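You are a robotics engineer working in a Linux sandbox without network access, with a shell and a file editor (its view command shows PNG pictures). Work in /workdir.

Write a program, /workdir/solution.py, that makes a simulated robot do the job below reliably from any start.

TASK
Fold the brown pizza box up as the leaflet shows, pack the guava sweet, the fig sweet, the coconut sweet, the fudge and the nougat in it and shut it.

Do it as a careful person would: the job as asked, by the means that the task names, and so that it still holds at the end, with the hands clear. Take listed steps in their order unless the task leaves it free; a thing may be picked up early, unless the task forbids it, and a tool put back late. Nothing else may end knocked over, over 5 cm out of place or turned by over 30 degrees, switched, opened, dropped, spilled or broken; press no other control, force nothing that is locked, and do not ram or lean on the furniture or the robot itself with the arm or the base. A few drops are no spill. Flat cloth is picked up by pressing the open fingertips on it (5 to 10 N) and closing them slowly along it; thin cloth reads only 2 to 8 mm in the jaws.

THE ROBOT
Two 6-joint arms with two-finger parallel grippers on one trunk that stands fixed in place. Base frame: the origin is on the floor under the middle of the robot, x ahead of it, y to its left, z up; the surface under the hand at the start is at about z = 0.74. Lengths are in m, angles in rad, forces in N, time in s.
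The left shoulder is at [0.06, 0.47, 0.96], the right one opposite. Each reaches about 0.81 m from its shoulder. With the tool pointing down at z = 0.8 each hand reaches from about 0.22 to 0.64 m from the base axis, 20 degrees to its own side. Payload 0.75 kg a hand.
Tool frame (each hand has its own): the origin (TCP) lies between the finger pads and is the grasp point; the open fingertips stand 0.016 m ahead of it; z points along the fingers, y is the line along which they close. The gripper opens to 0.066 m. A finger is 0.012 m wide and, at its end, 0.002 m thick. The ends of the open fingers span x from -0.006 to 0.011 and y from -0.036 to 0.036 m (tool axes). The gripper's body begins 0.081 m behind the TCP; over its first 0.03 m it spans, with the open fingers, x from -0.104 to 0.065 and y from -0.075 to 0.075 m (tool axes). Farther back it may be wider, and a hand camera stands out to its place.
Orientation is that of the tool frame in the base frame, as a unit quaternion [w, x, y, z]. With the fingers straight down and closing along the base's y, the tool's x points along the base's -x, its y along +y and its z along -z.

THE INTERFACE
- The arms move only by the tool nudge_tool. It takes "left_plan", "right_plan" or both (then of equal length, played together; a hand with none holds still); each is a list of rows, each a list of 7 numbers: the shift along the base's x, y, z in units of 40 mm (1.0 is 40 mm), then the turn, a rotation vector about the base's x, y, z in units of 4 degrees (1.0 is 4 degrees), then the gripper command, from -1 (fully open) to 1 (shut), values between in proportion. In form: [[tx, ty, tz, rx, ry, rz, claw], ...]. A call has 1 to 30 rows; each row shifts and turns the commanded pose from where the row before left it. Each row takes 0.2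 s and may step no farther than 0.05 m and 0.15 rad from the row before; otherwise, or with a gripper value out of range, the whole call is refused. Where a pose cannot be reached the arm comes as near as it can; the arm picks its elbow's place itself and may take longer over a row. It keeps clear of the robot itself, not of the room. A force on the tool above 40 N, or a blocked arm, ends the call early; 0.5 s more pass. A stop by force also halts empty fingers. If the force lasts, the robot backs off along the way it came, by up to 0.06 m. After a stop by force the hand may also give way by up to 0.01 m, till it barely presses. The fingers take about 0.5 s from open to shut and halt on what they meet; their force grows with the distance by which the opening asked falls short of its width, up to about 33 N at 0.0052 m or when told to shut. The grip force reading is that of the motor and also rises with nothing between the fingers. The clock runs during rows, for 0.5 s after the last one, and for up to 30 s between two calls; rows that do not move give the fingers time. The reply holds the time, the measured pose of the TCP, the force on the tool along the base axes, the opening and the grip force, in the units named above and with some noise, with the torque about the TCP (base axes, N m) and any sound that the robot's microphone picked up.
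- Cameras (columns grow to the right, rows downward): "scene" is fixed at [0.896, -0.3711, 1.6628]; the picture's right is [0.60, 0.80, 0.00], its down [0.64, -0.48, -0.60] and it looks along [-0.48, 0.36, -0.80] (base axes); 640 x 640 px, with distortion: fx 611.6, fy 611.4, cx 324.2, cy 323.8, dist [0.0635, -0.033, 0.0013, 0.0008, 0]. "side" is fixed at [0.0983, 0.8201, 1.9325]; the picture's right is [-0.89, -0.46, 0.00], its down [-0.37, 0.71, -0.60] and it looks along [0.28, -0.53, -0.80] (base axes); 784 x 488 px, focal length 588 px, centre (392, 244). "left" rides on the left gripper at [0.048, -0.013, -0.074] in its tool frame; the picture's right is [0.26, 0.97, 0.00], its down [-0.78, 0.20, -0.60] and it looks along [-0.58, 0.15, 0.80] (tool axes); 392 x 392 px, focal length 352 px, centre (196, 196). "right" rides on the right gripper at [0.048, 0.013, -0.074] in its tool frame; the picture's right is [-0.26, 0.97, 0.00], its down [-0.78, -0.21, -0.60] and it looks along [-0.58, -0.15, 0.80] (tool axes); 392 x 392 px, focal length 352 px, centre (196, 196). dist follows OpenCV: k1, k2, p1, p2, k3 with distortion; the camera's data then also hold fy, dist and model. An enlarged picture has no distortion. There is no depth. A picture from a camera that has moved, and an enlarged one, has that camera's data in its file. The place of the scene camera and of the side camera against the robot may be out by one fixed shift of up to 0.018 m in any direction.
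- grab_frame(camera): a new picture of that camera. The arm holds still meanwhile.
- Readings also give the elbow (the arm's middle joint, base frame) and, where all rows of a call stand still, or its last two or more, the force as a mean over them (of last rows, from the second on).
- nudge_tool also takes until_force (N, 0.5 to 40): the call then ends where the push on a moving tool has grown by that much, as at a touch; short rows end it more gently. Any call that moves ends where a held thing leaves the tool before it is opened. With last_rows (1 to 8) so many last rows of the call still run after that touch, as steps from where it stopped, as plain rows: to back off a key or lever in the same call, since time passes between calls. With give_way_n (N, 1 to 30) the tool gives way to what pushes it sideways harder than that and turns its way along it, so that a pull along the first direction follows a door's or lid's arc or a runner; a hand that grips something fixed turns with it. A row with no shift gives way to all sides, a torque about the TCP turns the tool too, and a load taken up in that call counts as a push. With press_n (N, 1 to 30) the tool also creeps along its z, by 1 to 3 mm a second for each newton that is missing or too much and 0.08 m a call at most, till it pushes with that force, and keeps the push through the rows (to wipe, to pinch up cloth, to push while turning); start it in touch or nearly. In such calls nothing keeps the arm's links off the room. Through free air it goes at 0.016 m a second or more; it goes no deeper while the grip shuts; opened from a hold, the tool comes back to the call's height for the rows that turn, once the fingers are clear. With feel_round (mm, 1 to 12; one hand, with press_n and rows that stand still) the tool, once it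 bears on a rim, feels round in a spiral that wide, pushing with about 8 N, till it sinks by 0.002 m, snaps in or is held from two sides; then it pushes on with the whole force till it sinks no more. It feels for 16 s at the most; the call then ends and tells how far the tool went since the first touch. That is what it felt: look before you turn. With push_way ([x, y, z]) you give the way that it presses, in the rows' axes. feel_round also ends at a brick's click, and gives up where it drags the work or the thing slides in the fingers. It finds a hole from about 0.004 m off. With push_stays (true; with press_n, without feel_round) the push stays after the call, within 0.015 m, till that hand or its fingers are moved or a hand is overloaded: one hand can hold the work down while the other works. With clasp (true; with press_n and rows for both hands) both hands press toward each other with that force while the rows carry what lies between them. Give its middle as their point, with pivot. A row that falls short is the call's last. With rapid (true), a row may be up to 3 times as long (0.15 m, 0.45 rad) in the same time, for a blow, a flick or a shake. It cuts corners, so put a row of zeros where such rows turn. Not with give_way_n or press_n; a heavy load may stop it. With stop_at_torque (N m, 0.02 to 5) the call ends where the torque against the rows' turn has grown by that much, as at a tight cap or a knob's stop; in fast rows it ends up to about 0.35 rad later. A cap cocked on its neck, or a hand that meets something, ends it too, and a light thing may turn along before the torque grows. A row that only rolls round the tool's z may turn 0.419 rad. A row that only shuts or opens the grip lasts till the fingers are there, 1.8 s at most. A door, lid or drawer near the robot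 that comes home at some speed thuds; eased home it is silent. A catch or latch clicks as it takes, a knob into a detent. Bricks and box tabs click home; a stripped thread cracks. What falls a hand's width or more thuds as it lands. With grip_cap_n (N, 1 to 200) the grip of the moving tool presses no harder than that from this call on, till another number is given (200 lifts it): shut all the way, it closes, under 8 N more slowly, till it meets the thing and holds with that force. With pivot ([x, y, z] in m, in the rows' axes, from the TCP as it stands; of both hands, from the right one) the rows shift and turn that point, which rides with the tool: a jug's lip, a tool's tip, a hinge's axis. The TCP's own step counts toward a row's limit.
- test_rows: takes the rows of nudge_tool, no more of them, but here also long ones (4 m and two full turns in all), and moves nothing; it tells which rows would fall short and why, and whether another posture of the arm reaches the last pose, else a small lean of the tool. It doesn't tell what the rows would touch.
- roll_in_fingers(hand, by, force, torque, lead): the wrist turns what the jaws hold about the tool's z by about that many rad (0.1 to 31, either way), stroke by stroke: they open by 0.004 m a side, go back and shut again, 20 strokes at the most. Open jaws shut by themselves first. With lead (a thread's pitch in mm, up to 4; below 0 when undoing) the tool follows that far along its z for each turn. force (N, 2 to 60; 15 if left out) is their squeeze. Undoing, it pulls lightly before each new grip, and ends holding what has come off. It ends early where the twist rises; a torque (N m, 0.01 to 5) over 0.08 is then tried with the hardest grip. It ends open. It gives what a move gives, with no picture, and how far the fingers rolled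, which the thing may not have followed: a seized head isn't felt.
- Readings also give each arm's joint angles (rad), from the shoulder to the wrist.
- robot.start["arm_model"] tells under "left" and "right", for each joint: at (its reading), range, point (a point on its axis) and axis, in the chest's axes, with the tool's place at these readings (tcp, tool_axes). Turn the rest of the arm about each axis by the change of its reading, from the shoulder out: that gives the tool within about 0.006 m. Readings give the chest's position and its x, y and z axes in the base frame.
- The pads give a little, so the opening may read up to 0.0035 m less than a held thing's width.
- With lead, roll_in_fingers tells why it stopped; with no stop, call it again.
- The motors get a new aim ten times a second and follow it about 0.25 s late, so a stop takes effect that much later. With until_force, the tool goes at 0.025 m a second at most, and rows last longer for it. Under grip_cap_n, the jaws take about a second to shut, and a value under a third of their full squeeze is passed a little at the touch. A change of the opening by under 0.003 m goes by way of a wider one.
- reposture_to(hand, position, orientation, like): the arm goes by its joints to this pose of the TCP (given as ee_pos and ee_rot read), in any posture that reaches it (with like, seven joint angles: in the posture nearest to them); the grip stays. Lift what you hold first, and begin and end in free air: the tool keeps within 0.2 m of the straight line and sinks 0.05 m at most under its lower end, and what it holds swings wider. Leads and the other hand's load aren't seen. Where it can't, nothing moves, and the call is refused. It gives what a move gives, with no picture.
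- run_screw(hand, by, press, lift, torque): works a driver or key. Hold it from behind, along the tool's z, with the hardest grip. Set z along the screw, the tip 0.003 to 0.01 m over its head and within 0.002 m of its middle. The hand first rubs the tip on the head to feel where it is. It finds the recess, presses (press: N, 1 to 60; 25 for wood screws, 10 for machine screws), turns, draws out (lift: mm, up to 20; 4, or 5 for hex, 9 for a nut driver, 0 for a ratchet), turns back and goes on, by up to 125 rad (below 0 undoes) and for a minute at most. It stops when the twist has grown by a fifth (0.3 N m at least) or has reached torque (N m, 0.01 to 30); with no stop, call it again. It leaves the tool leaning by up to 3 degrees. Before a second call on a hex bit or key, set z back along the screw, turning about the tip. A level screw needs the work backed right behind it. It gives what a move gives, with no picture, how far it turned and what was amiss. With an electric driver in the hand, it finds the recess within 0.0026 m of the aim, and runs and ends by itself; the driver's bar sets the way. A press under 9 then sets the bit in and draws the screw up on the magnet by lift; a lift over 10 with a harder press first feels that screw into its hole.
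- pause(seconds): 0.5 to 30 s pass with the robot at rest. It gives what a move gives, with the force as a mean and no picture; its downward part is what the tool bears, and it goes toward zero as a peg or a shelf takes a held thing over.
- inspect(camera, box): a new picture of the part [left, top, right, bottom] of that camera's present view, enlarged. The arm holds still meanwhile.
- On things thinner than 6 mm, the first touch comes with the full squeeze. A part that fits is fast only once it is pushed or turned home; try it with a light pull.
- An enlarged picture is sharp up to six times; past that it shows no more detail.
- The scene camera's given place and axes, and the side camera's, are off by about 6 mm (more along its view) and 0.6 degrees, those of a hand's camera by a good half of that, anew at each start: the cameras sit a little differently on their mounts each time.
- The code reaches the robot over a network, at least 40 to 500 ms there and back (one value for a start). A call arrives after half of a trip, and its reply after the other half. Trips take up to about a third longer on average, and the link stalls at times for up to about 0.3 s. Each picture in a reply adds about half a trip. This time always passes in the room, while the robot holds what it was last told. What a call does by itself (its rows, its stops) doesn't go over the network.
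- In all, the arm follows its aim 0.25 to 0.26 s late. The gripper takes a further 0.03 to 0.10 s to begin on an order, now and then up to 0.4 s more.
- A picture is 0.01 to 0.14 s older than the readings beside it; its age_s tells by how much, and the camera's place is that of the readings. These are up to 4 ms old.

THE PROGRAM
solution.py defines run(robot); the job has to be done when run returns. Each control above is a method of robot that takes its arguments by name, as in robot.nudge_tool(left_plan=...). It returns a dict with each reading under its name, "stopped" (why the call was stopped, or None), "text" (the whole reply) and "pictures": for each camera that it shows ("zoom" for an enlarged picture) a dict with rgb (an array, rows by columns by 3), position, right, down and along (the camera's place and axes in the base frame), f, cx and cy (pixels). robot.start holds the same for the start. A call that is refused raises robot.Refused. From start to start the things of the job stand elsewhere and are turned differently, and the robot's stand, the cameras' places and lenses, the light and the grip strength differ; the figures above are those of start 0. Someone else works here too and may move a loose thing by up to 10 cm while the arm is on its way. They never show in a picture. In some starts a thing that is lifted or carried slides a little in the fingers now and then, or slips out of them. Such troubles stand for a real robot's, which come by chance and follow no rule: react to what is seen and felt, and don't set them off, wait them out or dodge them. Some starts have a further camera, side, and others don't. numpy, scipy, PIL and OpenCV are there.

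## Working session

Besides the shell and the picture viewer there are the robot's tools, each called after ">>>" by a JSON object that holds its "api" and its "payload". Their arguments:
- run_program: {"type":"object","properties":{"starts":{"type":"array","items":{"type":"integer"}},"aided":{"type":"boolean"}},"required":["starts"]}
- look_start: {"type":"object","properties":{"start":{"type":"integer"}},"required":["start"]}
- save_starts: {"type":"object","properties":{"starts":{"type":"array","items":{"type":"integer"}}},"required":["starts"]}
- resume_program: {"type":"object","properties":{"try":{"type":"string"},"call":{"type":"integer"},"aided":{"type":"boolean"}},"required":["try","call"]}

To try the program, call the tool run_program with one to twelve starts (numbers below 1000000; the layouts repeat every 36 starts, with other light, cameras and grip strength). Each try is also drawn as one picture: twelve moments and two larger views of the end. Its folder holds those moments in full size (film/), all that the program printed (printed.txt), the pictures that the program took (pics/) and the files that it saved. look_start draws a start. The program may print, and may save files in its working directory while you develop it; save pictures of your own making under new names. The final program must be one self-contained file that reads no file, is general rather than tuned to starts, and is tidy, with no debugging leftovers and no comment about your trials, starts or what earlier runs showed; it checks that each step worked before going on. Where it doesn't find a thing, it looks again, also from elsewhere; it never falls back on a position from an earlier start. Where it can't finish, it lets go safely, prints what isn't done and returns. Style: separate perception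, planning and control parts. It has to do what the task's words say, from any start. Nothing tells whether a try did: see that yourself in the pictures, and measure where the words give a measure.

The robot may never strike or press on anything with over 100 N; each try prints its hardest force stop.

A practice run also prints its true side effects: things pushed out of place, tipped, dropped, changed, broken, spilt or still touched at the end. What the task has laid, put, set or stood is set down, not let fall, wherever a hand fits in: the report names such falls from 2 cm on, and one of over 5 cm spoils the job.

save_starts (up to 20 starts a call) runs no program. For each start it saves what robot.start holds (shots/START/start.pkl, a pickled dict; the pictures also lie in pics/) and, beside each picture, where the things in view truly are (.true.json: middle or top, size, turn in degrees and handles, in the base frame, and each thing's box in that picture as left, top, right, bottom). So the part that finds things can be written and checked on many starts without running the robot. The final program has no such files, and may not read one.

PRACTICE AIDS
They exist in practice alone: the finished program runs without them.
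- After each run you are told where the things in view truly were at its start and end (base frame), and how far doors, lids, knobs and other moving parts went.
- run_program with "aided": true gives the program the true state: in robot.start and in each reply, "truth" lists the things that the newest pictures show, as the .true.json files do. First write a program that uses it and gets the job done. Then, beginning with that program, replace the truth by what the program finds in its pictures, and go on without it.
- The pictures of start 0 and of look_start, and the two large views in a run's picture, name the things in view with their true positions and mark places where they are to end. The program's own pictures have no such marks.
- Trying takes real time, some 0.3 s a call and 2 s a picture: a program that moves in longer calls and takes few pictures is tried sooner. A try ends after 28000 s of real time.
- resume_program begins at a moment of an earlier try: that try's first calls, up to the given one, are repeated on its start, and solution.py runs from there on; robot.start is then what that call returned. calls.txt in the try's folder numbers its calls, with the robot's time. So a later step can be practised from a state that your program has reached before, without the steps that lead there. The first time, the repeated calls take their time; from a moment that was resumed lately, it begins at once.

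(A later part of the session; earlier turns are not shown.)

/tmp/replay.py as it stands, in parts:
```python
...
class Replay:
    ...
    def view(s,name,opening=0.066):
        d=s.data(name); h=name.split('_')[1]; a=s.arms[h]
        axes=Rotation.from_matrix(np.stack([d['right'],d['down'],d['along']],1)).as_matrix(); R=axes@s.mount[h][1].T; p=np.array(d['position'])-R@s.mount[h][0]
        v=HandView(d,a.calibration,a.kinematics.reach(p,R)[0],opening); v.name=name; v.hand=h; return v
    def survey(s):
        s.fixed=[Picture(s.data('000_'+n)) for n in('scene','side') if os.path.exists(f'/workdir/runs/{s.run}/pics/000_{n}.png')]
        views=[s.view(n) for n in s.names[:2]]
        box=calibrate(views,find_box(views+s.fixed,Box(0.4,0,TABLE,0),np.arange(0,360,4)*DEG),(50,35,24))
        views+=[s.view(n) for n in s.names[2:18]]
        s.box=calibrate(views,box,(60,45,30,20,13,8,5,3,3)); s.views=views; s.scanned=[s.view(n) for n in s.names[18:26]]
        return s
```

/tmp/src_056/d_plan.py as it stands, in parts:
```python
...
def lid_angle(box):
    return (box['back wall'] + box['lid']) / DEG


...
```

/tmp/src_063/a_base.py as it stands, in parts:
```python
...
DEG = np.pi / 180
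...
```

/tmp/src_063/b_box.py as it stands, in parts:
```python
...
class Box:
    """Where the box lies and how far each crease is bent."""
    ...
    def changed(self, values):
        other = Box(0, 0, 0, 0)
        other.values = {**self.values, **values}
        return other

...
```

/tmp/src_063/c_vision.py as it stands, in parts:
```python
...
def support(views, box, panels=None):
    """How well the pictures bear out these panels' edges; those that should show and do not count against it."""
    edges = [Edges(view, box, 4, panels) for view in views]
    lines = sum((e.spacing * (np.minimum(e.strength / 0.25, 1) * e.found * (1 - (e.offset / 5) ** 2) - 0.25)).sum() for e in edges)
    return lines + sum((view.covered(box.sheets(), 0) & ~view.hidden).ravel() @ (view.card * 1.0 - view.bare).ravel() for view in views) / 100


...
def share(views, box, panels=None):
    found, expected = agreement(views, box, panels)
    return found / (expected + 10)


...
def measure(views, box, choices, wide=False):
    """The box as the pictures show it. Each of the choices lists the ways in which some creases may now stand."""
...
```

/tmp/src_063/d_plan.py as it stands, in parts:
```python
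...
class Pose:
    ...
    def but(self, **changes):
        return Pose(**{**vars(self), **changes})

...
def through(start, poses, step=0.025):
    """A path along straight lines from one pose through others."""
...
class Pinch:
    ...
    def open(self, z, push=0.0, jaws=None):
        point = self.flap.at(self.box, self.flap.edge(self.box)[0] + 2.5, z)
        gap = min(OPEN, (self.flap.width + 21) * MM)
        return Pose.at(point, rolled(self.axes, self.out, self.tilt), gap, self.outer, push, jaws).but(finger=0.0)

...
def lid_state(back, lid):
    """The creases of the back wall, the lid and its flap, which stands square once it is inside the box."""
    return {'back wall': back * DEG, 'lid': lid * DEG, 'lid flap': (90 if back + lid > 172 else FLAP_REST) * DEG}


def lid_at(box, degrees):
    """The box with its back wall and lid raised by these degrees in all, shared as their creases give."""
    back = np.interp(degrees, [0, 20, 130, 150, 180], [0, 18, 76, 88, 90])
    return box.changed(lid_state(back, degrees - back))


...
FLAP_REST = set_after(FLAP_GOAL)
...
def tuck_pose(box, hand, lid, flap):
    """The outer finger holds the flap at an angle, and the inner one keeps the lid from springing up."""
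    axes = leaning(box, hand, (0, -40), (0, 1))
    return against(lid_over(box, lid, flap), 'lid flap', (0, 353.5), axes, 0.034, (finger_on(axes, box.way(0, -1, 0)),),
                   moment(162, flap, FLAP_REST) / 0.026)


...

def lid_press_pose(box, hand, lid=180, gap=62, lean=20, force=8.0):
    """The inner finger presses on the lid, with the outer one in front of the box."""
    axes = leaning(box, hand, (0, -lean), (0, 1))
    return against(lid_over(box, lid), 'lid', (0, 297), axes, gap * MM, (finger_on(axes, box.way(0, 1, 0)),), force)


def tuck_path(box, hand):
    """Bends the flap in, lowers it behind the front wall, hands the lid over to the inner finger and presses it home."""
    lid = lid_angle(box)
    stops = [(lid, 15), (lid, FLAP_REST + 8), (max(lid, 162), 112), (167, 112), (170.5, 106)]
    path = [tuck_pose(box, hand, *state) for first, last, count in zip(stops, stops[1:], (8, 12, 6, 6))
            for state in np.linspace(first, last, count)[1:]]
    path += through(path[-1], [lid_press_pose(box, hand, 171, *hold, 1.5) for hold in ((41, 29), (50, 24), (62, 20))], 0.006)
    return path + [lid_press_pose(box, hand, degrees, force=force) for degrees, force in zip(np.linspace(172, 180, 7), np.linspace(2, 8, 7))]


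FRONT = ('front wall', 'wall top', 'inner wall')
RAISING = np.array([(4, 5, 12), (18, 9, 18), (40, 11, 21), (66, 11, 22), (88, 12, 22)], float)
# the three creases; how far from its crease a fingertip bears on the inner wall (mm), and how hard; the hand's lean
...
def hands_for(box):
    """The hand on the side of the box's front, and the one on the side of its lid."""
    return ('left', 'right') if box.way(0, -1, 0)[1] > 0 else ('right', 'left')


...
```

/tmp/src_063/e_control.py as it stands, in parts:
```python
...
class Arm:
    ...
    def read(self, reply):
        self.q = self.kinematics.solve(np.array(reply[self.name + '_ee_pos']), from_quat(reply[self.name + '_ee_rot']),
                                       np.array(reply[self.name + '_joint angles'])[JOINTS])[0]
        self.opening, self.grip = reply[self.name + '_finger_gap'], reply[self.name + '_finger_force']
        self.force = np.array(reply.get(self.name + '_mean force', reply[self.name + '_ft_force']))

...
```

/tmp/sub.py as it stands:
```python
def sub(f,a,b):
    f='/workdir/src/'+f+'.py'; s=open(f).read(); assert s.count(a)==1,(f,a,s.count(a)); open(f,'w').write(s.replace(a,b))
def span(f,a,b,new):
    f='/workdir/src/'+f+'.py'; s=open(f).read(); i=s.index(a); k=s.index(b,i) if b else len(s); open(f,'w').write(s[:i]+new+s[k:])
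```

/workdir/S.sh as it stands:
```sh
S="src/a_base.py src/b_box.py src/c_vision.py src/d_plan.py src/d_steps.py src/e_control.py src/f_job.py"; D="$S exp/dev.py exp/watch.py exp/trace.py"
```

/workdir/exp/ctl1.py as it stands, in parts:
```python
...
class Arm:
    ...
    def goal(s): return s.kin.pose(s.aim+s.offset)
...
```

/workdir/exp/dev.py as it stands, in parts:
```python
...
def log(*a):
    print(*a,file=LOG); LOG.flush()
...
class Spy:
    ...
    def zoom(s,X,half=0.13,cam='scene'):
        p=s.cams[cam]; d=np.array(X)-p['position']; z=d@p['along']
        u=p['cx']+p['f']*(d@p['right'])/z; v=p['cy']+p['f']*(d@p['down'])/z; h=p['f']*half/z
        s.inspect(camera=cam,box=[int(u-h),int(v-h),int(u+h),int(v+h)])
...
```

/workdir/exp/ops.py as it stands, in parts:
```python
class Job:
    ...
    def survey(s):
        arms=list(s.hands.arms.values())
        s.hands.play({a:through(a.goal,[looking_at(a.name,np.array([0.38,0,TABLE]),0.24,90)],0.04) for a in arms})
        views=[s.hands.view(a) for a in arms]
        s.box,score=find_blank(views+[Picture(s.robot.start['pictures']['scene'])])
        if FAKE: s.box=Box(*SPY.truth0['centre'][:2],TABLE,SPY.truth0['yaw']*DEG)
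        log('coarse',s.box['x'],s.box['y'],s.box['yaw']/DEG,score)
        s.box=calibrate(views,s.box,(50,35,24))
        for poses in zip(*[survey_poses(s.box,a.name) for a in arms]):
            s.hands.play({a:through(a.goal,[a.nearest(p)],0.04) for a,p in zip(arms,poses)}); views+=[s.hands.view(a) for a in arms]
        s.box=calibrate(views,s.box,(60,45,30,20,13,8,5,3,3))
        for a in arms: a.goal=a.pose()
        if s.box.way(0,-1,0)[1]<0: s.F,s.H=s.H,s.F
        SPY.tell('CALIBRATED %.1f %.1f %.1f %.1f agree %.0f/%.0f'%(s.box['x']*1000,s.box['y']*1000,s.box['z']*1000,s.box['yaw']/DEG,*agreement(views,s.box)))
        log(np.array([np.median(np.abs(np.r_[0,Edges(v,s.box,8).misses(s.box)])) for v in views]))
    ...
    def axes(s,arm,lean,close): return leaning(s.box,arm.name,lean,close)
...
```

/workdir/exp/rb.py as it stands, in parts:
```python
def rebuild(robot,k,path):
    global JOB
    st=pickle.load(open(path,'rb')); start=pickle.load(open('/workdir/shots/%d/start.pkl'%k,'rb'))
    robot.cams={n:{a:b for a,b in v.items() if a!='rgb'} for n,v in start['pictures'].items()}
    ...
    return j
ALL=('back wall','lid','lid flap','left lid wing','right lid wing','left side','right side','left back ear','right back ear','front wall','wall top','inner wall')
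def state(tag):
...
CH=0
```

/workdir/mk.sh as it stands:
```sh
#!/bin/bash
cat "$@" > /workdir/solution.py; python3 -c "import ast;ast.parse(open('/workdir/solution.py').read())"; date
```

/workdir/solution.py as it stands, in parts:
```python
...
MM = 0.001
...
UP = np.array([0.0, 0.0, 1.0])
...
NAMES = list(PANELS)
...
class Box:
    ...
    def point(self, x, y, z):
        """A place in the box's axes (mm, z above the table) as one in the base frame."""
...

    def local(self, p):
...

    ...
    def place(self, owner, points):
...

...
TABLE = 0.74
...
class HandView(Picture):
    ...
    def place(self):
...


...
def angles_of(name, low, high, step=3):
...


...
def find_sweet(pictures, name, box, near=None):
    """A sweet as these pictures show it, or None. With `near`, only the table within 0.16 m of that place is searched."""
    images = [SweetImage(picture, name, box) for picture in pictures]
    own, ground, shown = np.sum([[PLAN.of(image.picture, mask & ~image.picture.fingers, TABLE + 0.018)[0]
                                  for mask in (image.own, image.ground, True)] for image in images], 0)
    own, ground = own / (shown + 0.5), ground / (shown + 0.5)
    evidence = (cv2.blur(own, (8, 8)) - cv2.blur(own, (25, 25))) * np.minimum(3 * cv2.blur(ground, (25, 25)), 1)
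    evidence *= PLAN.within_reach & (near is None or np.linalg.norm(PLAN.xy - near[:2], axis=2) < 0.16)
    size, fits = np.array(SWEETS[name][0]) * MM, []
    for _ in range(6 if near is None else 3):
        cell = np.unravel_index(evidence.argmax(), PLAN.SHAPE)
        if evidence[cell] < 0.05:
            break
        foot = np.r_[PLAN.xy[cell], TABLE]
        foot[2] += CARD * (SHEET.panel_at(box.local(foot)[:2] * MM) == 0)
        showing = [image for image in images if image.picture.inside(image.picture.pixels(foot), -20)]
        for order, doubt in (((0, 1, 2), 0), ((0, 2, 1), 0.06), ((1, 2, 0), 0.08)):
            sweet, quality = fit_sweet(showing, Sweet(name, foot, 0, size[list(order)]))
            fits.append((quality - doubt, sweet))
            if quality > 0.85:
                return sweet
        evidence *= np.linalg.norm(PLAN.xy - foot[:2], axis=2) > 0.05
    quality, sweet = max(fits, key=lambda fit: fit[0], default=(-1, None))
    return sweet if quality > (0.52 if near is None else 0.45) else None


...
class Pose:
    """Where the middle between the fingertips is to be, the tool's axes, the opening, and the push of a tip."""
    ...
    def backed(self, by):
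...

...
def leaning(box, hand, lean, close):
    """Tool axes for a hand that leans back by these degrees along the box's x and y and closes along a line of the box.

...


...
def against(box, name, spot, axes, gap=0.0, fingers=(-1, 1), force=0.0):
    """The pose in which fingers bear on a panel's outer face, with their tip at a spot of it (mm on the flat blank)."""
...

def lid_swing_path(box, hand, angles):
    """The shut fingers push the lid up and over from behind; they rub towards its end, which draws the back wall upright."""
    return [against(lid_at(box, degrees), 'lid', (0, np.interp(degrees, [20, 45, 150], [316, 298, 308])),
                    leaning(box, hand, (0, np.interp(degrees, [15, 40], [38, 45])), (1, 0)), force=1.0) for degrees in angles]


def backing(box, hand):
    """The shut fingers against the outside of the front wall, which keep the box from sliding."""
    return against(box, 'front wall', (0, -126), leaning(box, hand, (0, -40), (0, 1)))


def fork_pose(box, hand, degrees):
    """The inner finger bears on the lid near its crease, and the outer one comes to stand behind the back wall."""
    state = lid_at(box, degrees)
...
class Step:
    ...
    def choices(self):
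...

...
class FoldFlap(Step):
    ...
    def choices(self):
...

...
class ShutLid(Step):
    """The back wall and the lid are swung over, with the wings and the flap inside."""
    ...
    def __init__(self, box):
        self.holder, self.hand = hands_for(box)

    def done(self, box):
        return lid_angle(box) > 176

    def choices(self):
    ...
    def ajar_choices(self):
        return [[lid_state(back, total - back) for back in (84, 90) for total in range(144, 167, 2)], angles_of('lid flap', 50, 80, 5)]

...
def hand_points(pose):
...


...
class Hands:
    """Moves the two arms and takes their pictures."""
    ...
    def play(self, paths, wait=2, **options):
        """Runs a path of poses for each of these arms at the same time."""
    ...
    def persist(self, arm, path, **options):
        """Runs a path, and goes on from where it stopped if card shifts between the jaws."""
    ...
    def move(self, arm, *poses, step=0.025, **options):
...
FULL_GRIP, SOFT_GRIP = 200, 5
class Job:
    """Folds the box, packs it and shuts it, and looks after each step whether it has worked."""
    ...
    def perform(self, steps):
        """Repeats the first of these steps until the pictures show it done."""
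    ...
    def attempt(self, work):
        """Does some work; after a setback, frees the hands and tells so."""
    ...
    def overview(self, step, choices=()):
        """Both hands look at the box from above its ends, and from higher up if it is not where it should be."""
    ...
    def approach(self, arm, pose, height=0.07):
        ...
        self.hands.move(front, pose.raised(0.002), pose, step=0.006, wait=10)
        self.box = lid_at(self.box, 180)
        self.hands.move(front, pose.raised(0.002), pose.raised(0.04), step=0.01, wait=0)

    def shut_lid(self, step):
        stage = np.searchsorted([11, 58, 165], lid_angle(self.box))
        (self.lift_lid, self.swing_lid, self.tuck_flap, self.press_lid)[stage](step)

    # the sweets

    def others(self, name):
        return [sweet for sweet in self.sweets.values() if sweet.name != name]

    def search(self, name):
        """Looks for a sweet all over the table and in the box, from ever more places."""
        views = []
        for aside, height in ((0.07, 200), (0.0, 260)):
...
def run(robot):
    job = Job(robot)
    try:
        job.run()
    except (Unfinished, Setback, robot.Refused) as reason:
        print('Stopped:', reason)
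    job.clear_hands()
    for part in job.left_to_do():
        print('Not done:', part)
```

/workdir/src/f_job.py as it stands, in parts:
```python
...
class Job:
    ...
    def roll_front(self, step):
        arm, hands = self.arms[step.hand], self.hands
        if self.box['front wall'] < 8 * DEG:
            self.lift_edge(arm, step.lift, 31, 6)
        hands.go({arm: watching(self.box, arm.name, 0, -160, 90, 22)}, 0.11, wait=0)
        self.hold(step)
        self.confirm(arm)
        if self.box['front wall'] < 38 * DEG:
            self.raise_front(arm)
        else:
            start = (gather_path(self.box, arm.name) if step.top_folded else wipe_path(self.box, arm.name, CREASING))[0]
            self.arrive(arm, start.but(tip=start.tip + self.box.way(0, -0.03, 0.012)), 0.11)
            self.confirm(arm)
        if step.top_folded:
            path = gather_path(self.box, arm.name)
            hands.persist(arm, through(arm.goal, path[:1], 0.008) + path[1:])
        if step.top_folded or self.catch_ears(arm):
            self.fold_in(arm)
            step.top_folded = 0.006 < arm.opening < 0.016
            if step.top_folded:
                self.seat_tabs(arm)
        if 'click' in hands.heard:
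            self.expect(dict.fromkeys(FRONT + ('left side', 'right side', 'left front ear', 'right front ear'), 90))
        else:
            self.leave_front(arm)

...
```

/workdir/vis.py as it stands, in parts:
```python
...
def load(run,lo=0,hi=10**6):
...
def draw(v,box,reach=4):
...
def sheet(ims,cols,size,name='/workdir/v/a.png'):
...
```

```bash
cd /workdir; cat > /tmp/r63.py <<'EOF'
import sys
exec(open('/tmp/replay.py').read())
run=sys.argv[1]; R=Replay(run).survey()
pickle.dump(dict(cal={h:a.calibration.values for h,a in R.arms.items()},box=R.box.values),open(f'/tmp/cal_{run}.pkl','wb'))
print(run,'done',R.box['x'],R.box['y'],R.box['yaw']/DEG)
EOF
nproc; for s in 183 187 193 194 196 197; do (OMP_NUM_THREADS=1 OPENBLAS_NUM_THREADS=1 timeout 200 python3 /tmp/r63.py 063_start$s > /tmp/r63_$s.txt 2>&1 &) ; done; cat vis.py | head -20
```

```text
2
"""loads stored hand pictures as views"""
import os,glob,time; os.makedirs('/tmp/fake',exist_ok=True); os.chdir('/tmp/fake')
for f in('a_base','b_box','c_vision','d_plan','d_steps','e_control','f_job'): exec(open('/workdir/src/%s.py'%f).read())
import pickle
np.set_printoptions(precision=1,suppress=True,linewidth=200)
def load(run,lo=0,hi=10**6):
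    k=int(run.split('start')[1]); start=pickle.load(open(f'/workdir/shots/{k%36}/start.pkl','rb')); arms={h:Arm(h,start) for h in('left','right')}; out=[]
    for s in pickle.load(open(f'/workdir/runs/{run}/shots.pkl','rb')):
        if 'box' not in s or 'cal' not in s or not lo<=s['n']<=hi: continue
        h=list(s['pics'])[0]; d=dict(s['pics'][h]); d['rgb']=cv2.imdecode(d['rgb'],1); a=arms[h]; a.read(s['reply'])
        c=Calibration(a.kinematics); c.values=s['cal'][h]; v=HandView(d,c,a.q,a.opening); v.n=s['n']; v.hand=h
        if out and out[-1]['n']==s['n']-1 and out[-1]['tag']==s['tag'].strip(): out[-1]['views'].append(v); out[-1]['n']=s['n']; out[-1]['truth']=s['truth']
        else: out.append(dict(n=s['n'],tag=s['tag'].strip(),views=[v],box=Box(0,0,0,0).changed(s['box']),prior=Box(0,0,0,0).changed(s['prior']),truth=s['truth']))
    return out
def draw(v,box,reach=4):
    im=cv2.resize(np.clip(v.rgb-4,0,255).astype(np.uint8)[...,::-1],None,fx=2,fy=2); e=Edges(v,box,reach)
    for uv,n,o,f in zip(e.uv,e.normal,e.offset,e.found): cv2.circle(im,tuple(np.round((uv-n*o)*2+.5).astype(int)),2,(0,255,0) if f and abs(o)<2.4 else (0,0,255),-1)
    return im
def sheet(ims,cols,size,name='/workdir/v/a.png'):
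    ims=[cv2.resize(i,(size,size),interpolation=cv2.INTER_AREA) for i in ims]; ims+=[ims[0]*0]*(-len(ims)%cols)
```

```bash
cd /workdir; pkill -f "r63.py 063_start187"; pkill -f "r63.py 063_start193"; pkill -f "r63.py 063_start197"; cat /tmp/r63_*.txt; cat > /tmp/ed1.py <<'EOF'
exec(open('/tmp/sub.py').read())
sub('c_vision',"""        for order, doubt in (((0, 1, 2), 0), ((0, 2, 1), 0.06), ((1, 2, 0), 0.08)):
            sweet""","""        for order, doubt in (((0, 1, 2), 0), ((0, 2, 1), 0.06), ((1, 2, 0), 0.08)) if showing else ():
            sweet""")
sub('d_plan',"(90 if back + lid > 172 else FLAP_REST)","(90 if back + lid > 167 else FLAP_REST)")
sub('d_steps',"for total in range(144, 167, 2)], angles_of('lid flap', 50, 80, 5)]","for total in range(144, 171, 2)], angles_of('lid flap', 50, 90, 5)]")
span('d_plan',"def tuck_path(box, hand):","FRONT = (",'''def tuck_path(box, hand):
    """Bends the flap in, lowers it well behind the front wall's rim, hands the lid over to the inner finger and presses it home."""
    lid = min(lid_angle(box), 168)
    stops = [(lid, 15), (lid, FLAP_REST + 8), (max(lid, 162), 112), (168, 112), (172, 107)]
    path = [tuck_pose(box, hand, *state) for first, last, count in zip(stops, stops[1:], (8, 12, 7, 7))
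            for state in np.linspace(first, last, count)[1:]]
    path += [path[-1].but(push=path[-1].push - UP * force) for force in (1, 2, 3, 3, 3)]
    path += through(path[-1], [lid_press_pose(box, hand, 173, *hold, 4.0) for hold in ((39, 25), (50, 18), (62, 15))], 0.006)
    return path + [lid_press_pose(box, hand, degrees, force=force) for degrees, force in zip(np.linspace(174, 180, 7), np.linspace(4, 8, 7))]


''')
sub('d_plan',"gap=62, lean=20, force=8.0","gap=62, lean=15, force=8.0")
sub('f_job',"""        stage = np.searchsorted([11, 58, 165], lid_angle(self.box))
        (self.lift_lid, self.swing_lid, self.tuck_flap, self.press_lid)[stage](step)
""","""        \"\"\"Does the stage that the lid's angle calls for; a swing or a press that got no farther is prepared anew.\"\"\"
        stages = [self.lift_lid, self.swing_lid, self.tuck_flap, self.press_lid]
        stage = np.searchsorted([11, 58, 165], lid_angle(self.box))
        step.stage = stage - (stage == step.stage and stages[stage] in (self.swing_lid, self.press_lid))
        stages[step.stage](step)
""")
sub('d_steps',"""        self.holder, self.hand = hands_for(box)

    def done(self, box):
        return lid_angle(box) > 176""","""        self.holder, self.hand = hands_for(box)
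        self.stage = None

    def done(self, box):
        return lid_angle(box) > 176""")
EOF
cat /tmp/sub.py; python3 /tmp/ed1.py; sed -n '/^def tuck_path/,/^FRONT/p' src/d_plan.py; grep -n "tuck_path" exp/dev.py exp/watch.py exp/trace.py
cat > exp/e33.py <<'EOF'
Hands.send=_send; Hands.play=_play
COUNT=[0]
def old_path(box, hand):
    lid = lid_angle(box)
    stops = [(lid, 15), (lid, FLAP_REST + 8), (max(lid, 162), 112), (167, 112), (170.5, 106)]
    path = [tuck_pose(box, hand, *state) for first, last, count in zip(stops, stops[1:], (8, 12, 6, 6))
            for state in np.linspace(first, last, count)[1:]]
    path += through(path[-1], [lid_press_pose(box, hand, 171, *hold, 1.5) for hold in ((41, 29), (50, 24), (62, 20))], 0.006)
    return path + [lid_press_pose(box, hand, degrees, lean=20, force=force) for degrees, force in zip(np.linspace(172, 180, 7), np.linspace(2, 8, 7))]
_tp=tuck_path
def lifted(path,dz,first):
    return [p.but(tip=p.tip+UP*dz*MM*np.clip((i-first)/6,0,1)) for i,p in enumerate(path)]
def tuck_path(box,hand):
    COUNT[0]+=1
    log('   tuck',COUNT[0],'belief',round(box['back wall']/DEG),round(box['lid']/DEG),round(box['lid flap']/DEG))
    return lifted(old_path(box,hand),9,18) if COUNT[0]==1 else lifted(_tp(box,hand),9 if COUNT[0]==2 else 0,18)
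_sh=Job.shut_lid
def shut(self,step):
    state('before, belief %.0f %.0f'%(self.box['back wall']/DEG,self.box['lid']/DEG)); _sh(self,step); state('after stage %d'%step.stage)
Job.shut_lid=shut
@guarded
def main(robot):
    global OFFSET
    OFFSET=np.array([0.001,-0.0036])
    j=rebuild(robot,149,'/workdir/exp/st149_before.pkl'); step=ShutLid(j.box)
    SPY.zoom(j.box.point(0,20,50),0.25); j.overview(step,step.choices())
    try: j.perform([step])
    except Unfinished as e: log(e)
    state('end')
EOF
. ./S.sh; ./mk.sh $D exp/rb.py exp/e33.py; python3 -m py_compile solution.py; tail -5 solution.py
```

```text
063_start183 done 0.382133089780946 0.11479117257035244 171.6269671646567
063_start187 done 0.3282659761205845 0.07482856345175797 161.58546300039598
063_start193 done 0.3329056405935879 0.06173186790317873 145.01791019364842
063_start194 done 0.48398549157564386 0.048167209224797135 154.92108848148186
063_start196 done 0.3559728440711345 0.011278315050777699 184.2776093810042
063_start197 done 0.43176789393590215 0.07111223461786496 181.7030937503785
def sub(f,a,b):
    f='/workdir/src/'+f+'.py'; s=open(f).read(); assert s.count(a)==1,(f,a,s.count(a)); open(f,'w').write(s.replace(a,b))
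def span(f,a,b,new):
    f='/workdir/src/'+f+'.py'; s=open(f).read(); i=s.index(a); k=s.index(b,i) if b else len(s); open(f,'w').write(s[:i]+new+s[k:])
def tuck_path(box, hand):
    """Bends the flap in, lowers it well behind the front wall's rim, hands the lid over to the inner finger and presses it home."""
    lid = min(lid_angle(box), 168)
    stops = [(lid, 15), (lid, FLAP_REST + 8), (max(lid, 162), 112), (168, 112), (172, 107)]
    path = [tuck_pose(box, hand, *state) for first, last, count in zip(stops, stops[1:], (8, 12, 7, 7))
            for state in np.linspace(first, last, count)[1:]]
    path += [path[-1].but(push=path[-1].push - UP * force) for force in (1, 2, 3, 3, 3)]
    path += through(path[-1], [lid_press_pose(box, hand, 173, *hold, 4.0) for hold in ((39, 25), (50, 18), (62, 15))], 0.006)
    return path + [lid_press_pose(box, hand, degrees, force=force) for degrees, force in zip(np.linspace(174, 180, 7), np.linspace(4, 8, 7))]


FRONT = ('front wall', 'wall top', 'inner wall')
exp/watch.py:100:_tuck_path=tuck_path
exp/watch.py:101:def tuck_path(box,hand):
exp/watch.py:102:    log('   ajar',box_line(JOB),hinges(JOB,('back wall','lid','lid flap')),'sh%.2f'%share(LAST[-1:],box)); keep(JOB,'ajar',1); return _tuck_path(box,hand)
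    j=rebuild(robot,149,'/workdir/exp/st149_before.pkl'); step=ShutLid(j.box)
    SPY.zoom(j.box.point(0,20,50),0.25); j.overview(step,step.choices())
    try: j.perform([step])
    except Unfinished as e: log(e)
    state('end')
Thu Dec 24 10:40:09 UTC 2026
```

```bash
cd /workdir; cat > /tmp/r63b.py <<'EOF'
import sys
exec(open('/tmp/replay.py').read())
run=sys.argv[1]; R=Replay(run); C=pickle.load(open(f'/tmp/cal_{run}.pkl','rb'))
for h,a in R.arms.items(): a.calibration.values=C['cal'][h]
box=Box(0,0,0,0).changed(C['box']).changed(dict(x=0.372,y=0.02,yaw=180*DEG))
box=box.changed({n:90*DEG for n in FRONT+('left side','right side','left front ear','right front ear')}).changed({n:86*DEG for n in('left back ear','right back ear')})
box=box.changed({'left lid wing':101*DEG,'right lid wing':101*DEG,'lid flap':58*DEG})
def show(tag,b,vs,names=('back wall','lid','lid flap')): print(run,tag,'%.1f %.1f %.1f'%(b['x']*1000,b['y']*1000,b['yaw']/DEG),{n:round(b[n]/DEG) for n in names},'sh %.2f'%share(vs,b),flush=True)
def measured(vs,box,ch):
    b=measure(vs,box,ch)
    if share(vs,b)<0.55: b=max(b,measure(vs,box,ch,wide=True),key=lambda e:support(vs,e))
    return b
ims=[]; ns=[int(a) for a in sys.argv[2:]]
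vs=[R.view(f'{ns[0]}_left'),R.view(f'{ns[0]+1}_right')]; box=measure(vs,box,[],wide=True); show('packed',box,vs)
st=ShutLid(box); wide=[[lid_state(b,l) for b in range(0,66,5) for l in range(0,66,5)]]
for i,n in enumerate(ns[1:]):
    vs=[R.view(f'{n}_left'),R.view(f'{n+1}_right')]; prior=lid_at(box,18) if i==0 else box.changed(lid_state(50,28))
    b=measured(vs,prior,st.choices()); show(f'{n} as run',b,vs); box=b
    b2=measured(vs,b,wide+[angles_of('lid flap',40,100,10)]); show(f'{n} wide  ',b2,vs); ims+=[draw(vs[0],b),draw(vs[1],b)]
sheet(ims,6,326,f'/workdir/v/{run}.png')
EOF
export OMP_NUM_THREADS=1 OPENBLAS_NUM_THREADS=1; (timeout 100 python3 /tmp/r63b.py 063_start194 486 497 507 517 > /tmp/o1.txt 2>&1; timeout 60 python3 /tmp/r63b.py 063_start197 482 494 505 >> /tmp/o1.txt 2>&1) & (timeout 100 python3 /tmp/r63b.py 063_start196 634 645 657 667; timeout 60 python3 /tmp/r63b.py 063_start183 516 528 531 544) 2>&1; wait; cat /tmp/o1.txt; sed -n '/^def measure/,/^def /p' src/c_vision.py; tail -75 runs/063_start196/calls.txt | head -40| tr '\n' ';'
```

```text
063_start196 packed 356.0 25.3 181.8 {'back wall': 0, 'lid': 0, 'lid flap': 58} sh 0.60
063_start196 645 as run 357.8 22.9 181.2 {'back wall': 11, 'lid': 11, 'lid flap': 58} sh 0.60
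063_start196 645 wide   357.7 22.8 181.2 {'back wall': 11, 'lid': 11, 'lid flap': 57} sh 0.60
063_start196 657 as run 357.8 23.7 180.8 {'back wall': 4, 'lid': 30, 'lid flap': 60} sh 0.59
063_start196 657 wide   357.8 23.9 180.8 {'back wall': 4, 'lid': 30, 'lid flap': 61} sh 0.59
063_start196 667 as run 357.7 22.5 180.8 {'back wall': 1, 'lid': 36, 'lid flap': 60} sh 0.58
063_start196 667 wide   357.7 22.5 180.7 {'back wall': 1, 'lid': 36, 'lid flap': 61} sh 0.61
063_start183 packed 357.6 25.8 181.5 {'back wall': 0, 'lid': 0, 'lid flap': 58} sh 0.52
063_start183 528 as run 358.0 30.0 180.6 {'back wall': 17, 'lid': 2, 'lid flap': 58} sh 0.43
063_start183 528 wide   358.3 31.1 180.4 {'back wall': 16, 'lid': 0, 'lid flap': 58} sh 0.46
063_start183 531 as run 358.5 29.5 180.5 {'back wall': 5, 'lid': 15, 'lid flap': 58} sh 0.42
063_start183 531 wide   358.5 29.5 180.5 {'back wall': 10, 'lid': 10, 'lid flap': 80} sh 0.42
063_start183 544 as run 358.4 29.5 180.5 {'back wall': 51, 'lid': 16, 'lid flap': 58} sh 0.63
063_start183 544 wide   358.4 29.6 180.5 {'back wall': 50, 'lid': 16, 'lid flap': 59} sh 0.60
063_start194 packed 373.5 14.9 180.6 {'back wall': 0, 'lid': 0, 'lid flap': 58} sh 0.67
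063_start194 497 as run 373.9 13.0 180.3 {'back wall': 0, 'lid': 24, 'lid flap': 56} sh 0.66
063_start194 497 wide   373.9 13.0 180.3 {'back wall': 0, 'lid': 24, 'lid flap': 55} sh 0.66
063_start194 507 as run 374.3 14.3 179.9 {'back wall': 4, 'lid': 31, 'lid flap': 59} sh 0.58
063_start194 507 wide   374.3 14.3 179.9 {'back wall': 4, 'lid': 31, 'lid flap': 61} sh 0.60
063_start194 517 as run 374.3 15.9 180.7 {'back wall': 0, 'lid': 39, 'lid flap': 58} sh 0.53
063_start194 517 wide   374.2 15.9 180.7 {'back wall': 1, 'lid': 39, 'lid flap': 71} sh 0.55
063_start197 packed 373.4 15.8 180.6 {'back wall': 0, 'lid': 0, 'lid flap': 58} sh 0.62
063_start197 494 as run 373.8 12.1 181.0 {'back wall': 16, 'lid': 1, 'lid flap': 57} sh 0.61
063_start197 494 wide   373.9 11.9 181.0 {'back wall': 17, 'lid': 1, 'lid flap': 57} sh 0.61
063_start197 505 as run 375.4 11.1 181.0 {'back wall': 55, 'lid': 15, 'lid flap': 58} sh 0.58
063_start197 505 wide   375.8 10.8 180.6 {'back wall': 60, 'lid': 5, 'lid flap': 58} sh 0.59
def measure(views, box, choices, wide=False):
    """The box as the pictures show it. Each of the choices lists the ways in which some creases may now stand."""
    loose = with_children(*(name for ways in choices for name in ways[0]))
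    box = locate(views, box, [name for name in NAMES if name not in loose], wide)
    for index, ways in enumerate(choices):
        own = with_children(*ways[0])
        later = with_children(*(name for each in choices[index + 1:] for name in each[0]))
        states = sorted([box] + [box.changed(way) for way in ways], key=lambda state: -support(views, state, own))
        panels = [name for name in NAMES if name in own or name not in later]
        spreads = dict(x=0.003, y=0.003, yaw=0.02, **dict.fromkeys(ways[0], 2 * DEG))
        box = max((track(views, state, spreads, (8, 4), panels) for state in states[:1 if index else 8]),
                  key=lambda state: support(views, state, panels))
    free = {name: 2 * DEG for ways in choices for name in ways[0]}
    return track(views, box, dict(x=0.003, y=0.003, yaw=0.02, **free), (6, 4, 3))


def angles_of(name, low, high, step=3):
583 1120.5 s grab_frame;584 1125.4 s nudge_tool;585 1126.8 s nudge_tool;586 1126.8 s grab_frame;587 1128.7 s nudge_tool;588 1131.6 s nudge_tool;589 1138.2 s nudge_tool;590 1140.6 s nudge_tool;591 1142.5 s nudge_tool;592 1146.9 s nudge_tool;593 1147.0 s grab_frame;594 1147.1 s grab_frame;595 1154.1 s nudge_tool;596 1155.5 s nudge_tool;597 1156.9 s nudge_tool;598 1158.6 s nudge_tool;599 1162.4 s nudge_tool;600 1163.8 s nudge_tool;601 1170.4 s nudge_tool;602 1174.7 s nudge_tool;603 1180.0 s nudge_tool;604 1180.0 s grab_frame;605 1180.1 s grab_frame;606 1187.1 s nudge_tool;607 1188.5 s nudge_tool;608 1190.2 s nudge_tool;609 1194.0 s nudge_tool;610 1195.4 s nudge_tool;611 1202.0 s nudge_tool;612 1206.0 s nudge_tool;613 1211.2 s nudge_tool;614 1211.2 s grab_frame;615 1211.3 s grab_frame;616 1218.3 s nudge_tool;617 1219.7 s nudge_tool;618 1221.4 s nudge_tool;619 1225.0 s nudge_tool;620 1231.6 s nudge_tool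;621 1235.2 s nudge_tool;622 1240.4 s nudge_tool;
```

```bash
cd /workdir; cat > /tmp/ed2.py <<'EOF'
exec(open('/tmp/sub.py').read())
span('d_plan',"def lid_swing_path(box, hand, angles):","def backing(",'''def lid_swing_path(box, hand, angles):
    """The shut fingers push the lid up and over from behind, allowing for a back wall that lags behind the lid.

    They rub only towards the lid's end, which draws the back wall upright; rubbing the other way would press it flat."""
    lag, path = max(lid_at(box, lid_angle(box))['back wall'] - box['back wall'], 0), []
    for degrees in angles:
        back = max(lid_at(box, degrees)['back wall'] - lag * np.interp(degrees, [60, 150], [1, 0]), 0) / DEG
        spot, lean = np.interp(degrees, [7, 14, 150], [316, 294, 305]), np.interp(degrees, [15, 40], [38, 45])
        path.append(against(box.changed(lid_state(back, degrees - back)), 'lid', (0, spot), leaning(box, hand, (0, lean), (1, 0)), force=1.0))
    return path


''')
span('f_job','        """Does the stage that the lid',"    # the sweets",'''        """Does the stage that the lid's angle calls for; if pressing has not shut the lid, its flap is caught on the rim."""
        work = (self.lift_lid, self.swing_lid, self.tuck_flap, self.press_lid)[np.searchsorted([11, 58, 165], lid_angle(self.box))]
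        if work == self.press_lid and step.pressed:
            work = self.tuck_flap
        step.pressed = work == self.press_lid
        work(step)

''')
sub('d_steps',"        self.stage = None\n","        self.pressed = False\n")
sub('g_main',"    except (Unfinished, Setback, robot.Refused) as reason:","    except Exception as reason:")
EOF
python3 /tmp/ed2.py; cat > /tmp/t1.py <<'EOF'
exec(open('/workdir/vis.py').read())
start=pickle.load(open('/workdir/shots/194/start.pkl','rb'))
box=Box(0.374,0.014,TABLE,180*DEG).changed({'left lid wing':101*DEG,'right lid wing':101*DEG})
for st in ((16,2),(11,11),(0,24),(0,39),(10,2),(0,13)):
    b=box.changed(lid_state(*st)); now=sum(st); print(st)
    for d,p in zip([now-4,now+10,60,100,156],lid_swing_path(b,'right',[now-4,now+10,60,100,156])):
        hp=b.local(hand_points(p)); print('   ',d,b.local(p.tip).round(),'lowest',hp[:,2].min().round())
    print('    end',b.local(b.place([NAMES.index('lid'),NAMES.index('lid flap')],np.array([(0,327.5,0),(0,367,0)])*MM)).round().tolist())
b=box.changed(lid_state(88,68))
for p in tuck_path(b,'left')[-32:]:
    print(b.local(p.tip+p.axes[:,1]*p.gap/2).round(),b.local(p.tip-p.axes[:,1]*p.gap/2).round(),round(p.gap*1000),p.push.round(1))
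EOF
python3 /tmp/t1.py; cat > exp/e33.py <<'EOF'
Hands.send=_send; Hands.play=_play
COUNT=[0]
def old_path(box, hand):
    lid = lid_angle(box)
    stops = [(lid, 15), (lid, FLAP_REST + 8), (max(lid, 162), 112), (167, 112), (170.5, 106)]
    path = [tuck_pose(box, hand, *state) for first, last, count in zip(stops, stops[1:], (8, 12, 6, 6))
            for state in np.linspace(first, last, count)[1:]]
    path += through(path[-1], [lid_press_pose(box, hand, 171, *hold, 1.5) for hold in ((41, 29), (50, 24), (62, 20))], 0.006)
    return path + [lid_press_pose(box, hand, degrees, lean=20, force=force) for degrees, force in zip(np.linspace(172, 180, 7), np.linspace(2, 8, 7))]
_tp=tuck_path
def lifted(path,dz,first):
    return [p.but(tip=p.tip+UP*dz*MM*np.clip((i-first)/6,0,1)) for i,p in enumerate(path)]
def tuck_path(box,hand):
    COUNT[0]+=1
    log('   tuck',COUNT[0],'belief',round(box['back wall']/DEG),round(box['lid']/DEG),round(box['lid flap']/DEG))
    return lifted(old_path(box,hand),8,18) if COUNT[0]==1 else lifted(_tp(box,hand),8 if COUNT[0]==2 else 0,18)
_sh=Job.shut_lid
def shut(self,step):
    state('before, belief %.0f %.0f'%(self.box['back wall']/DEG,self.box['lid']/DEG)); _sh(self,step); state('after, pressed %d'%step.pressed)
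Job.shut_lid=shut
def reopen(j,step):
    arm,now=j.arms[step.hand],lid_angle(j.box)
    def grip(back,lid):
        d=back+lid; lean=np.clip(90-d-FLAP_REST,-48,32)
        s=j.box.changed(lid_state(back,lid)).changed({'lid flap':(90-d-lean)*DEG})
        return Pose(s.place([NAMES.index('lid flap')],np.array([[0,348,0]])*MM)[0],leaning(j.box,arm.name,(0,lean),(0,1)),0.0)
    path=[grip(*s) for s in np.linspace((j.box['back wall']/DEG,j.box['lid']/DEG),(0,8),22)]
    j.approach(arm,path[0].but(gap=0.04).backed(0.045),0.28)
    j.hands.move(arm,path[0].but(gap=0.04),step=0.012); j.hands.play({arm:path[:1]},grip_cap_n=10); state('gripped')
    j.hands.persist(arm,path+path[-1:]*10); state('down')
    j.hands.persist(arm,[grip(*s) for s in np.linspace((0,8),(5,20),5)])
    free=arm.goal.but(gap=0.05)
    j.hands.play({arm:[free]*3+through(free,[free.backed(0.07)],0.015)},grip_cap_n=FULL_GRIP,wait=0); state('free')
    j.box=lid_at(j.box,30)
@guarded
def main(robot):
    global OFFSET
    OFFSET=np.array([0.001,-0.0036])
    j=rebuild(robot,149,'/workdir/exp/st149_before.pkl'); step=ShutLid(j.box)
    SPY.zoom(j.box.point(0,20,50),0.25); j.overview(step,step.choices())
    j.attempt(lambda:reopen(j,step)); j.overview(step,step.choices())
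    try: j.perform([step])
    except Unfinished as e: log(e)
    state('end')
EOF
. ./S.sh; ./mk.sh $D exp/rb.py exp/e33.py; python3 -m py_compile solution.py
```

```text
(16, 2)
    14 [  0. 300.   1.] lowest -2.0
    28 [  0. 287.  66.] lowest 63.0
    60 [ -0. 216. 161.] lowest 158.0
    100 [ -0.  97. 198.] lowest 195.0
    156 [ -0. -47. 118.] lowest 114.0
    end [[0.0, 317.0, 71.0], [0.0, 326.0, 110.0]]
(11, 11)
    18 [  0. 299.  15.] lowest 12.0
    32 [  0. 283.  75.] lowest 72.0
    60 [ -0. 220. 156.] lowest 152.0
    100 [ -0. 101. 196.] lowest 193.0
    156 [ -0. -47. 118.] lowest 114.0
    end [[0.0, 313.0, 79.0], [0.0, 320.0, 118.0]]
(0, 24)
    20 [  0. 298.  17.] lowest 14.0
    34 [  0. 281.  73.] lowest 70.0
    60 [ -0. 224. 147.] lowest 143.0
    100 [ -0. 105. 193.] lowest 189.0
    156 [ -0. -47. 118.] lowest 114.0
    end [[0.0, 312.0, 76.0], [0.0, 317.0, 115.0]]
(0, 39)
    35 [  0. 280.  72.] lowest 69.0
    49 [ -0. 252. 114.] lowest 111.0
    60 [ -0. 226. 140.] lowest 137.0
    100 [ -0. 108. 190.] lowest 187.0
    156 [ -0. -47. 118.] lowest 114.0
    end [[0.0, 287.0, 117.0], [0.0, 282.0, 156.0]]
(10, 2)
    8 [  0. 315.  -0.] lowest -3.0
    22 [  0. 294.  40.] lowest 37.0
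    60 [ -0. 216. 161.] lowest 157.0
    100 [ -0.  98. 198.] lowest 194.0
    156 [ -0. -47. 118.] lowest 114.0
    end [[0.0, 323.0, 48.0], [-0.0, 336.0, 85.0]]
(0, 13)
    9 [  0. 313.  -7.] lowest -10.0
    23 [  0. 295.  36.] lowest 33.0
    60 [ -0. 221. 153.] lowest 150.0
    100 [ -0. 102. 195.] lowest 192.0
    156 [ -0. -47. 118.] lowest 114.0
    end [[0.0, 323.0, 43.0], [-0.0, 336.0, 80.0]]
[ -0. -76.  80.] [ -0. -50. 102.] 34 [-0.  -6.9  0.5]
[ -0. -76.  77.] [ -0. -50.  99.] 34 [-0.  -6.9  0.6]
[ -0. -77.  74.] [ -0. -50.  96.] 34 [-0.  -6.8  0.7]
[ -0. -77.  71.] [ -0. -51.  93.] 34 [-0.  -6.8  0.8]
[ -0. -77.  68.] [ -0. -51.  90.] 34 [-0.  -6.8  1. ]
[ -0. -78.  65.] [ -0. -52.  87.] 34 [-0.  -6.8  1.1]
[ -0. -78.  62.] [ -0. -52.  84.] 34 [-0.  -6.8  1.2]
[ -0. -78.  60.] [ -0. -52.  81.] 34 [-0.  -6.7  1.2]
[ -0. -79.  57.] [ -0. -53.  79.] 34 [-0.  -6.7  1.1]
[ -0. -79.  55.] [ -0. -53.  77.] 34 [-0.  -6.6  1.1]
[ -0. -80.  53.] [ -0. -54.  75.] 34 [-0.  -6.5  1.1]
[ -0. -80.  51.] [ -0. -54.  73.] 34 [-0.  -6.4  1. ]
[ -0. -80.  49.] [ -0. -54.  71.] 34 [-0.  -6.3  1. ]
[ -0. -80.  49.] [ -0. -54.  71.] 34 [-0.  -6.3 -0. ]
[ -0. -80.  49.] [ -0. -54.  71.] 34 [-0.  -6.3 -1. ]
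[ -0. -80.  49.] [ -0. -54.  71.] 34 [-0.  -6.3 -2. ]
[ -0. -80.  49.] [ -0. -54.  71.] 34 [-0.  -6.3 -2. ]
[ -0. -80.  49.] [ -0. -54.  71.] 34 [-0.  -6.3 -2. ]
[ -0. -83.  50.] [ -0. -54.  71.] 36 [-0.  -4.  -2.7]
[ -0. -86.  52.] [ -0. -53.  70.] 37 [-0.  -1.8 -3.3]
[ -0. -88.  53.] [ -0. -53.  70.] 39 [ 0.   0.5 -4. ]
[ -0. -94.  53.] [ -0. -53.  70.] 44 [ 0.   0.5 -4. ]
[  -0. -101.   54.] [ -0. -53.  70.] 50 [ 0.   0.5 -4. ]
[  -0. -107.   54.] [ -0. -53.  70.] 56 [ 0.   0.5 -4. ]
[  -0. -113.   53.] [ -0. -53.  70.] 62 [ 0.   0.5 -4. ]
[  -0. -113.   51.] [ -0. -53.  67.] 62 [ 0.   0.4 -4. ]
[  -0. -114.   48.] [ -0. -54.  64.] 62 [ 0.   0.4 -4.6]
[  -0. -114.   46.] [ -0. -54.  62.] 62 [ 0.   0.4 -5.3]
[  -0. -114.   43.] [ -0. -54.  59.] 62 [ 0.   0.3 -6. ]
[  -0. -114.   40.] [ -0. -54.  56.] 62 [ 0.   0.2 -6.7]
[  -0. -114.   38.] [ -0. -54.  54.] 62 [ 0.   0.1 -7.3]
[  -0. -114.   35.] [ -0. -54.  51.] 62 [ 0.  0. -8.]
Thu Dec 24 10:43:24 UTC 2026
```

```bash
cd /workdir; python3 - <<'EOF'
exec(open('/tmp/sub.py').read())
sub('d_plan',"np.interp(degrees, [7, 14, 150], [316, 294, 305])","np.interp(degrees, [7, 13, 18, 150], [318, 308, 294, 305])")
EOF
python3 /tmp/t1.py | head -42 | grep -v "100\|156\| 60 "; . ./S.sh; ./mk.sh $D exp/rb.py exp/e33.py; python3 -m py_compile solution.py
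```

```text
(16, 2)
    14 [  0. 308.  17.] lowest 14.0
    28 [  0. 286.  66.] lowest 63.0
    end [[0.0, 317.0, 71.0], [0.0, 326.0, 110.0]]
(11, 11)
    18 [  0. 299.  15.] lowest 12.0
    32 [  0. 283.  75.] lowest 72.0
    end [[0.0, 313.0, 79.0], [0.0, 320.0, 118.0]]
(0, 24)
    20 [  0. 298.  17.] lowest 14.0
    34 [  0. 281.  73.] lowest 69.0
    end [[0.0, 312.0, 76.0], [0.0, 317.0, 115.0]]
(0, 39)
    35 [  0. 280.  72.] lowest 68.0
    49 [ -0. 252. 114.] lowest 110.0
(10, 2)
    8 [  0. 318.   5.] lowest 2.0
    22 [  0. 294.  40.] lowest 37.0
    end [[0.0, 323.0, 48.0], [-0.0, 336.0, 85.0]]
(0, 13)
    9 [  0. 317.   1.] lowest -2.0
    23 [  0. 295.  36.] lowest 33.0
    end [[0.0, 323.0, 43.0], [-0.0, 336.0, 80.0]]
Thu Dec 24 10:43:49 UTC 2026
```

>>> {"api": "resume_program", "payload": {"try": "056_start149", "call": 493, "aided": true}}

```text
start 149: the program ran to its end; ended at 1161 s after 55 calls; force stops 0; side effects: none; picture: runs/065_start149/film.png
truly, at the start (base frame, m): brown pizza box middle [0.42, 0.145, 0.741], turned 171.0 degrees; guava sweet middle [0.487, 0.506, 0.753], turned 39.0 degrees; brown pizza box inside top [0.42, 0.143, 0.743], turned 171.0 degrees; fig sweet middle [0.573, 0.326, 0.754], turned 175.0 degrees; coconut sweet middle [0.626, 0.254, 0.751], turned -77.0 degrees; fudge middle [0.572, -0.115, 0.752], turned -159.0 degrees; nougat middle [0.431, -0.278, 0.752], turned -150.0 degrees; brown pizza box inner wall middle [0.447, 0.318, 0.741], turned to 0.0 degrees (shut 90.0, open 0.0); brown pizza box lid middle [0.385, -0.089, 0.741], turned to 0.0 degrees (shut 90.0, open 0.0); brown pizza box wall top middle [0.443, 0.292, 0.741], turned to -0.0 degrees (shut 90.0, open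 0.0); brown pizza box right lid wing middle [0.28, -0.076, 0.741], turned to 0.0 degrees (shut 90.0, open 0.0); brown pizza box front wall middle [0.438, 0.265, 0.741], turned to -0.0 degrees (shut 90.0, open 0.0); brown pizza box back wall middle [0.402, 0.026, 0.741], turned to -0.0 degrees (shut 90.0, open 0.0); brown pizza box right back ear middle [0.288, 0.043, 0.741], turned to 0.0 degrees (shut 90.0, open 0.0); brown pizza box left front ear middle [0.553, 0.249, 0.741], turned to -0.0 degrees (shut 90.0, open 0.0); brown pizza box lid flap middle [0.369, -0.198, 0.741], turned to 0.0 degrees (shut 90.0, open 0.0)
truly, at the end (base frame, m): brown pizza box middle [0.376, 0.028, 0.741], turned -177.0 degrees; guava sweet middle [0.332, 0.069, 0.756], turned 2.0 degrees; brown pizza box inside top [0.376, 0.026, 0.743], turned -177.0 degrees; fig sweet middle [0.415, 0.072, 0.757], turned -177.0 degrees; coconut sweet middle [0.379, 0.024, 0.754], turned 3.0 degrees; fudge middle [0.422, -0.024, 0.755], turned -177.0 degrees; nougat middle [0.335, -0.03, 0.755], turned -177.0 degrees; brown pizza box wall top middle [0.372, 0.121, 0.79], turned to 87.4 degrees (shut 90.0, open 0.0); brown pizza box front wall middle [0.371, 0.124, 0.766], turned to 89.4 degrees (shut 90.0, open 0.0); brown pizza box inner wall middle [0.372, 0.117, 0.766], turned to 91.7 degrees (shut 90.0, open 0.0); brown pizza box lid flap middle [0.372, 0.113, 0.767], turned to 86.4 degrees (shut 90.0, open 0.0); brown pizza box lid middle [0.376, 0.021, 0.788], turned to 93.3 degrees (shut 90.0, open 0.0); brown pizza box right back ear middle [0.316, -0.069, 0.765], turned to 89.4 degrees (shut 90.0, open 0.0); brown pizza box back wall middle [0.381, -0.07, 0.766], turned to 87.5 degrees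 (shut 90.0, open 0.0); brown pizza box right lid wing middle [0.293, 0.02, 0.77], turned to 101.5 degrees (shut 90.0, open 0.0); brown pizza box right side middle [0.285, 0.023, 0.766], turned to 90.1 degrees (shut 90.0, open 0.0)
truly, parts that move: brown pizza box inner wall turns from 90 (shut) to 0 (open) degrees: 0 at the start, 0 to 91.7 on the way, 91.7 at the end; brown pizza box lid turns from 90 (shut) to 0 (open) degrees: 0 at the start, 0 to 93.3 on the way, 93.3 at the end; brown pizza box wall top turns from 90 (shut) to 0 (open) degrees: -0 at the start, -0 to 87.7 on the way, 87.4 at the end; brown pizza box right lid wing turns from 90 (shut) to 0 (open) degrees: 0 at the start, 0 to 101.6 on the way, 101.5 at the end; brown pizza box front wall turns from 90 (shut) to 0 (open) degrees: -0 at the start, -0 to 90.5 on the way, 89.4 at the end; brown pizza box back wall turns from 90 (shut) to 0 (open) degrees: -0 at the start, -0 to 90.5 on the way, 87.5 at the end; brown pizza box right back ear turns from 90 (shut) to 0 (open) degrees: 0 at the start, 0 to 90 on the way, 89.4 at the end; brown pizza box left front ear turns from 90 (shut) to 0 (open) degrees: -0 at the start, -0 to -0 on the way, -0 at the end
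```

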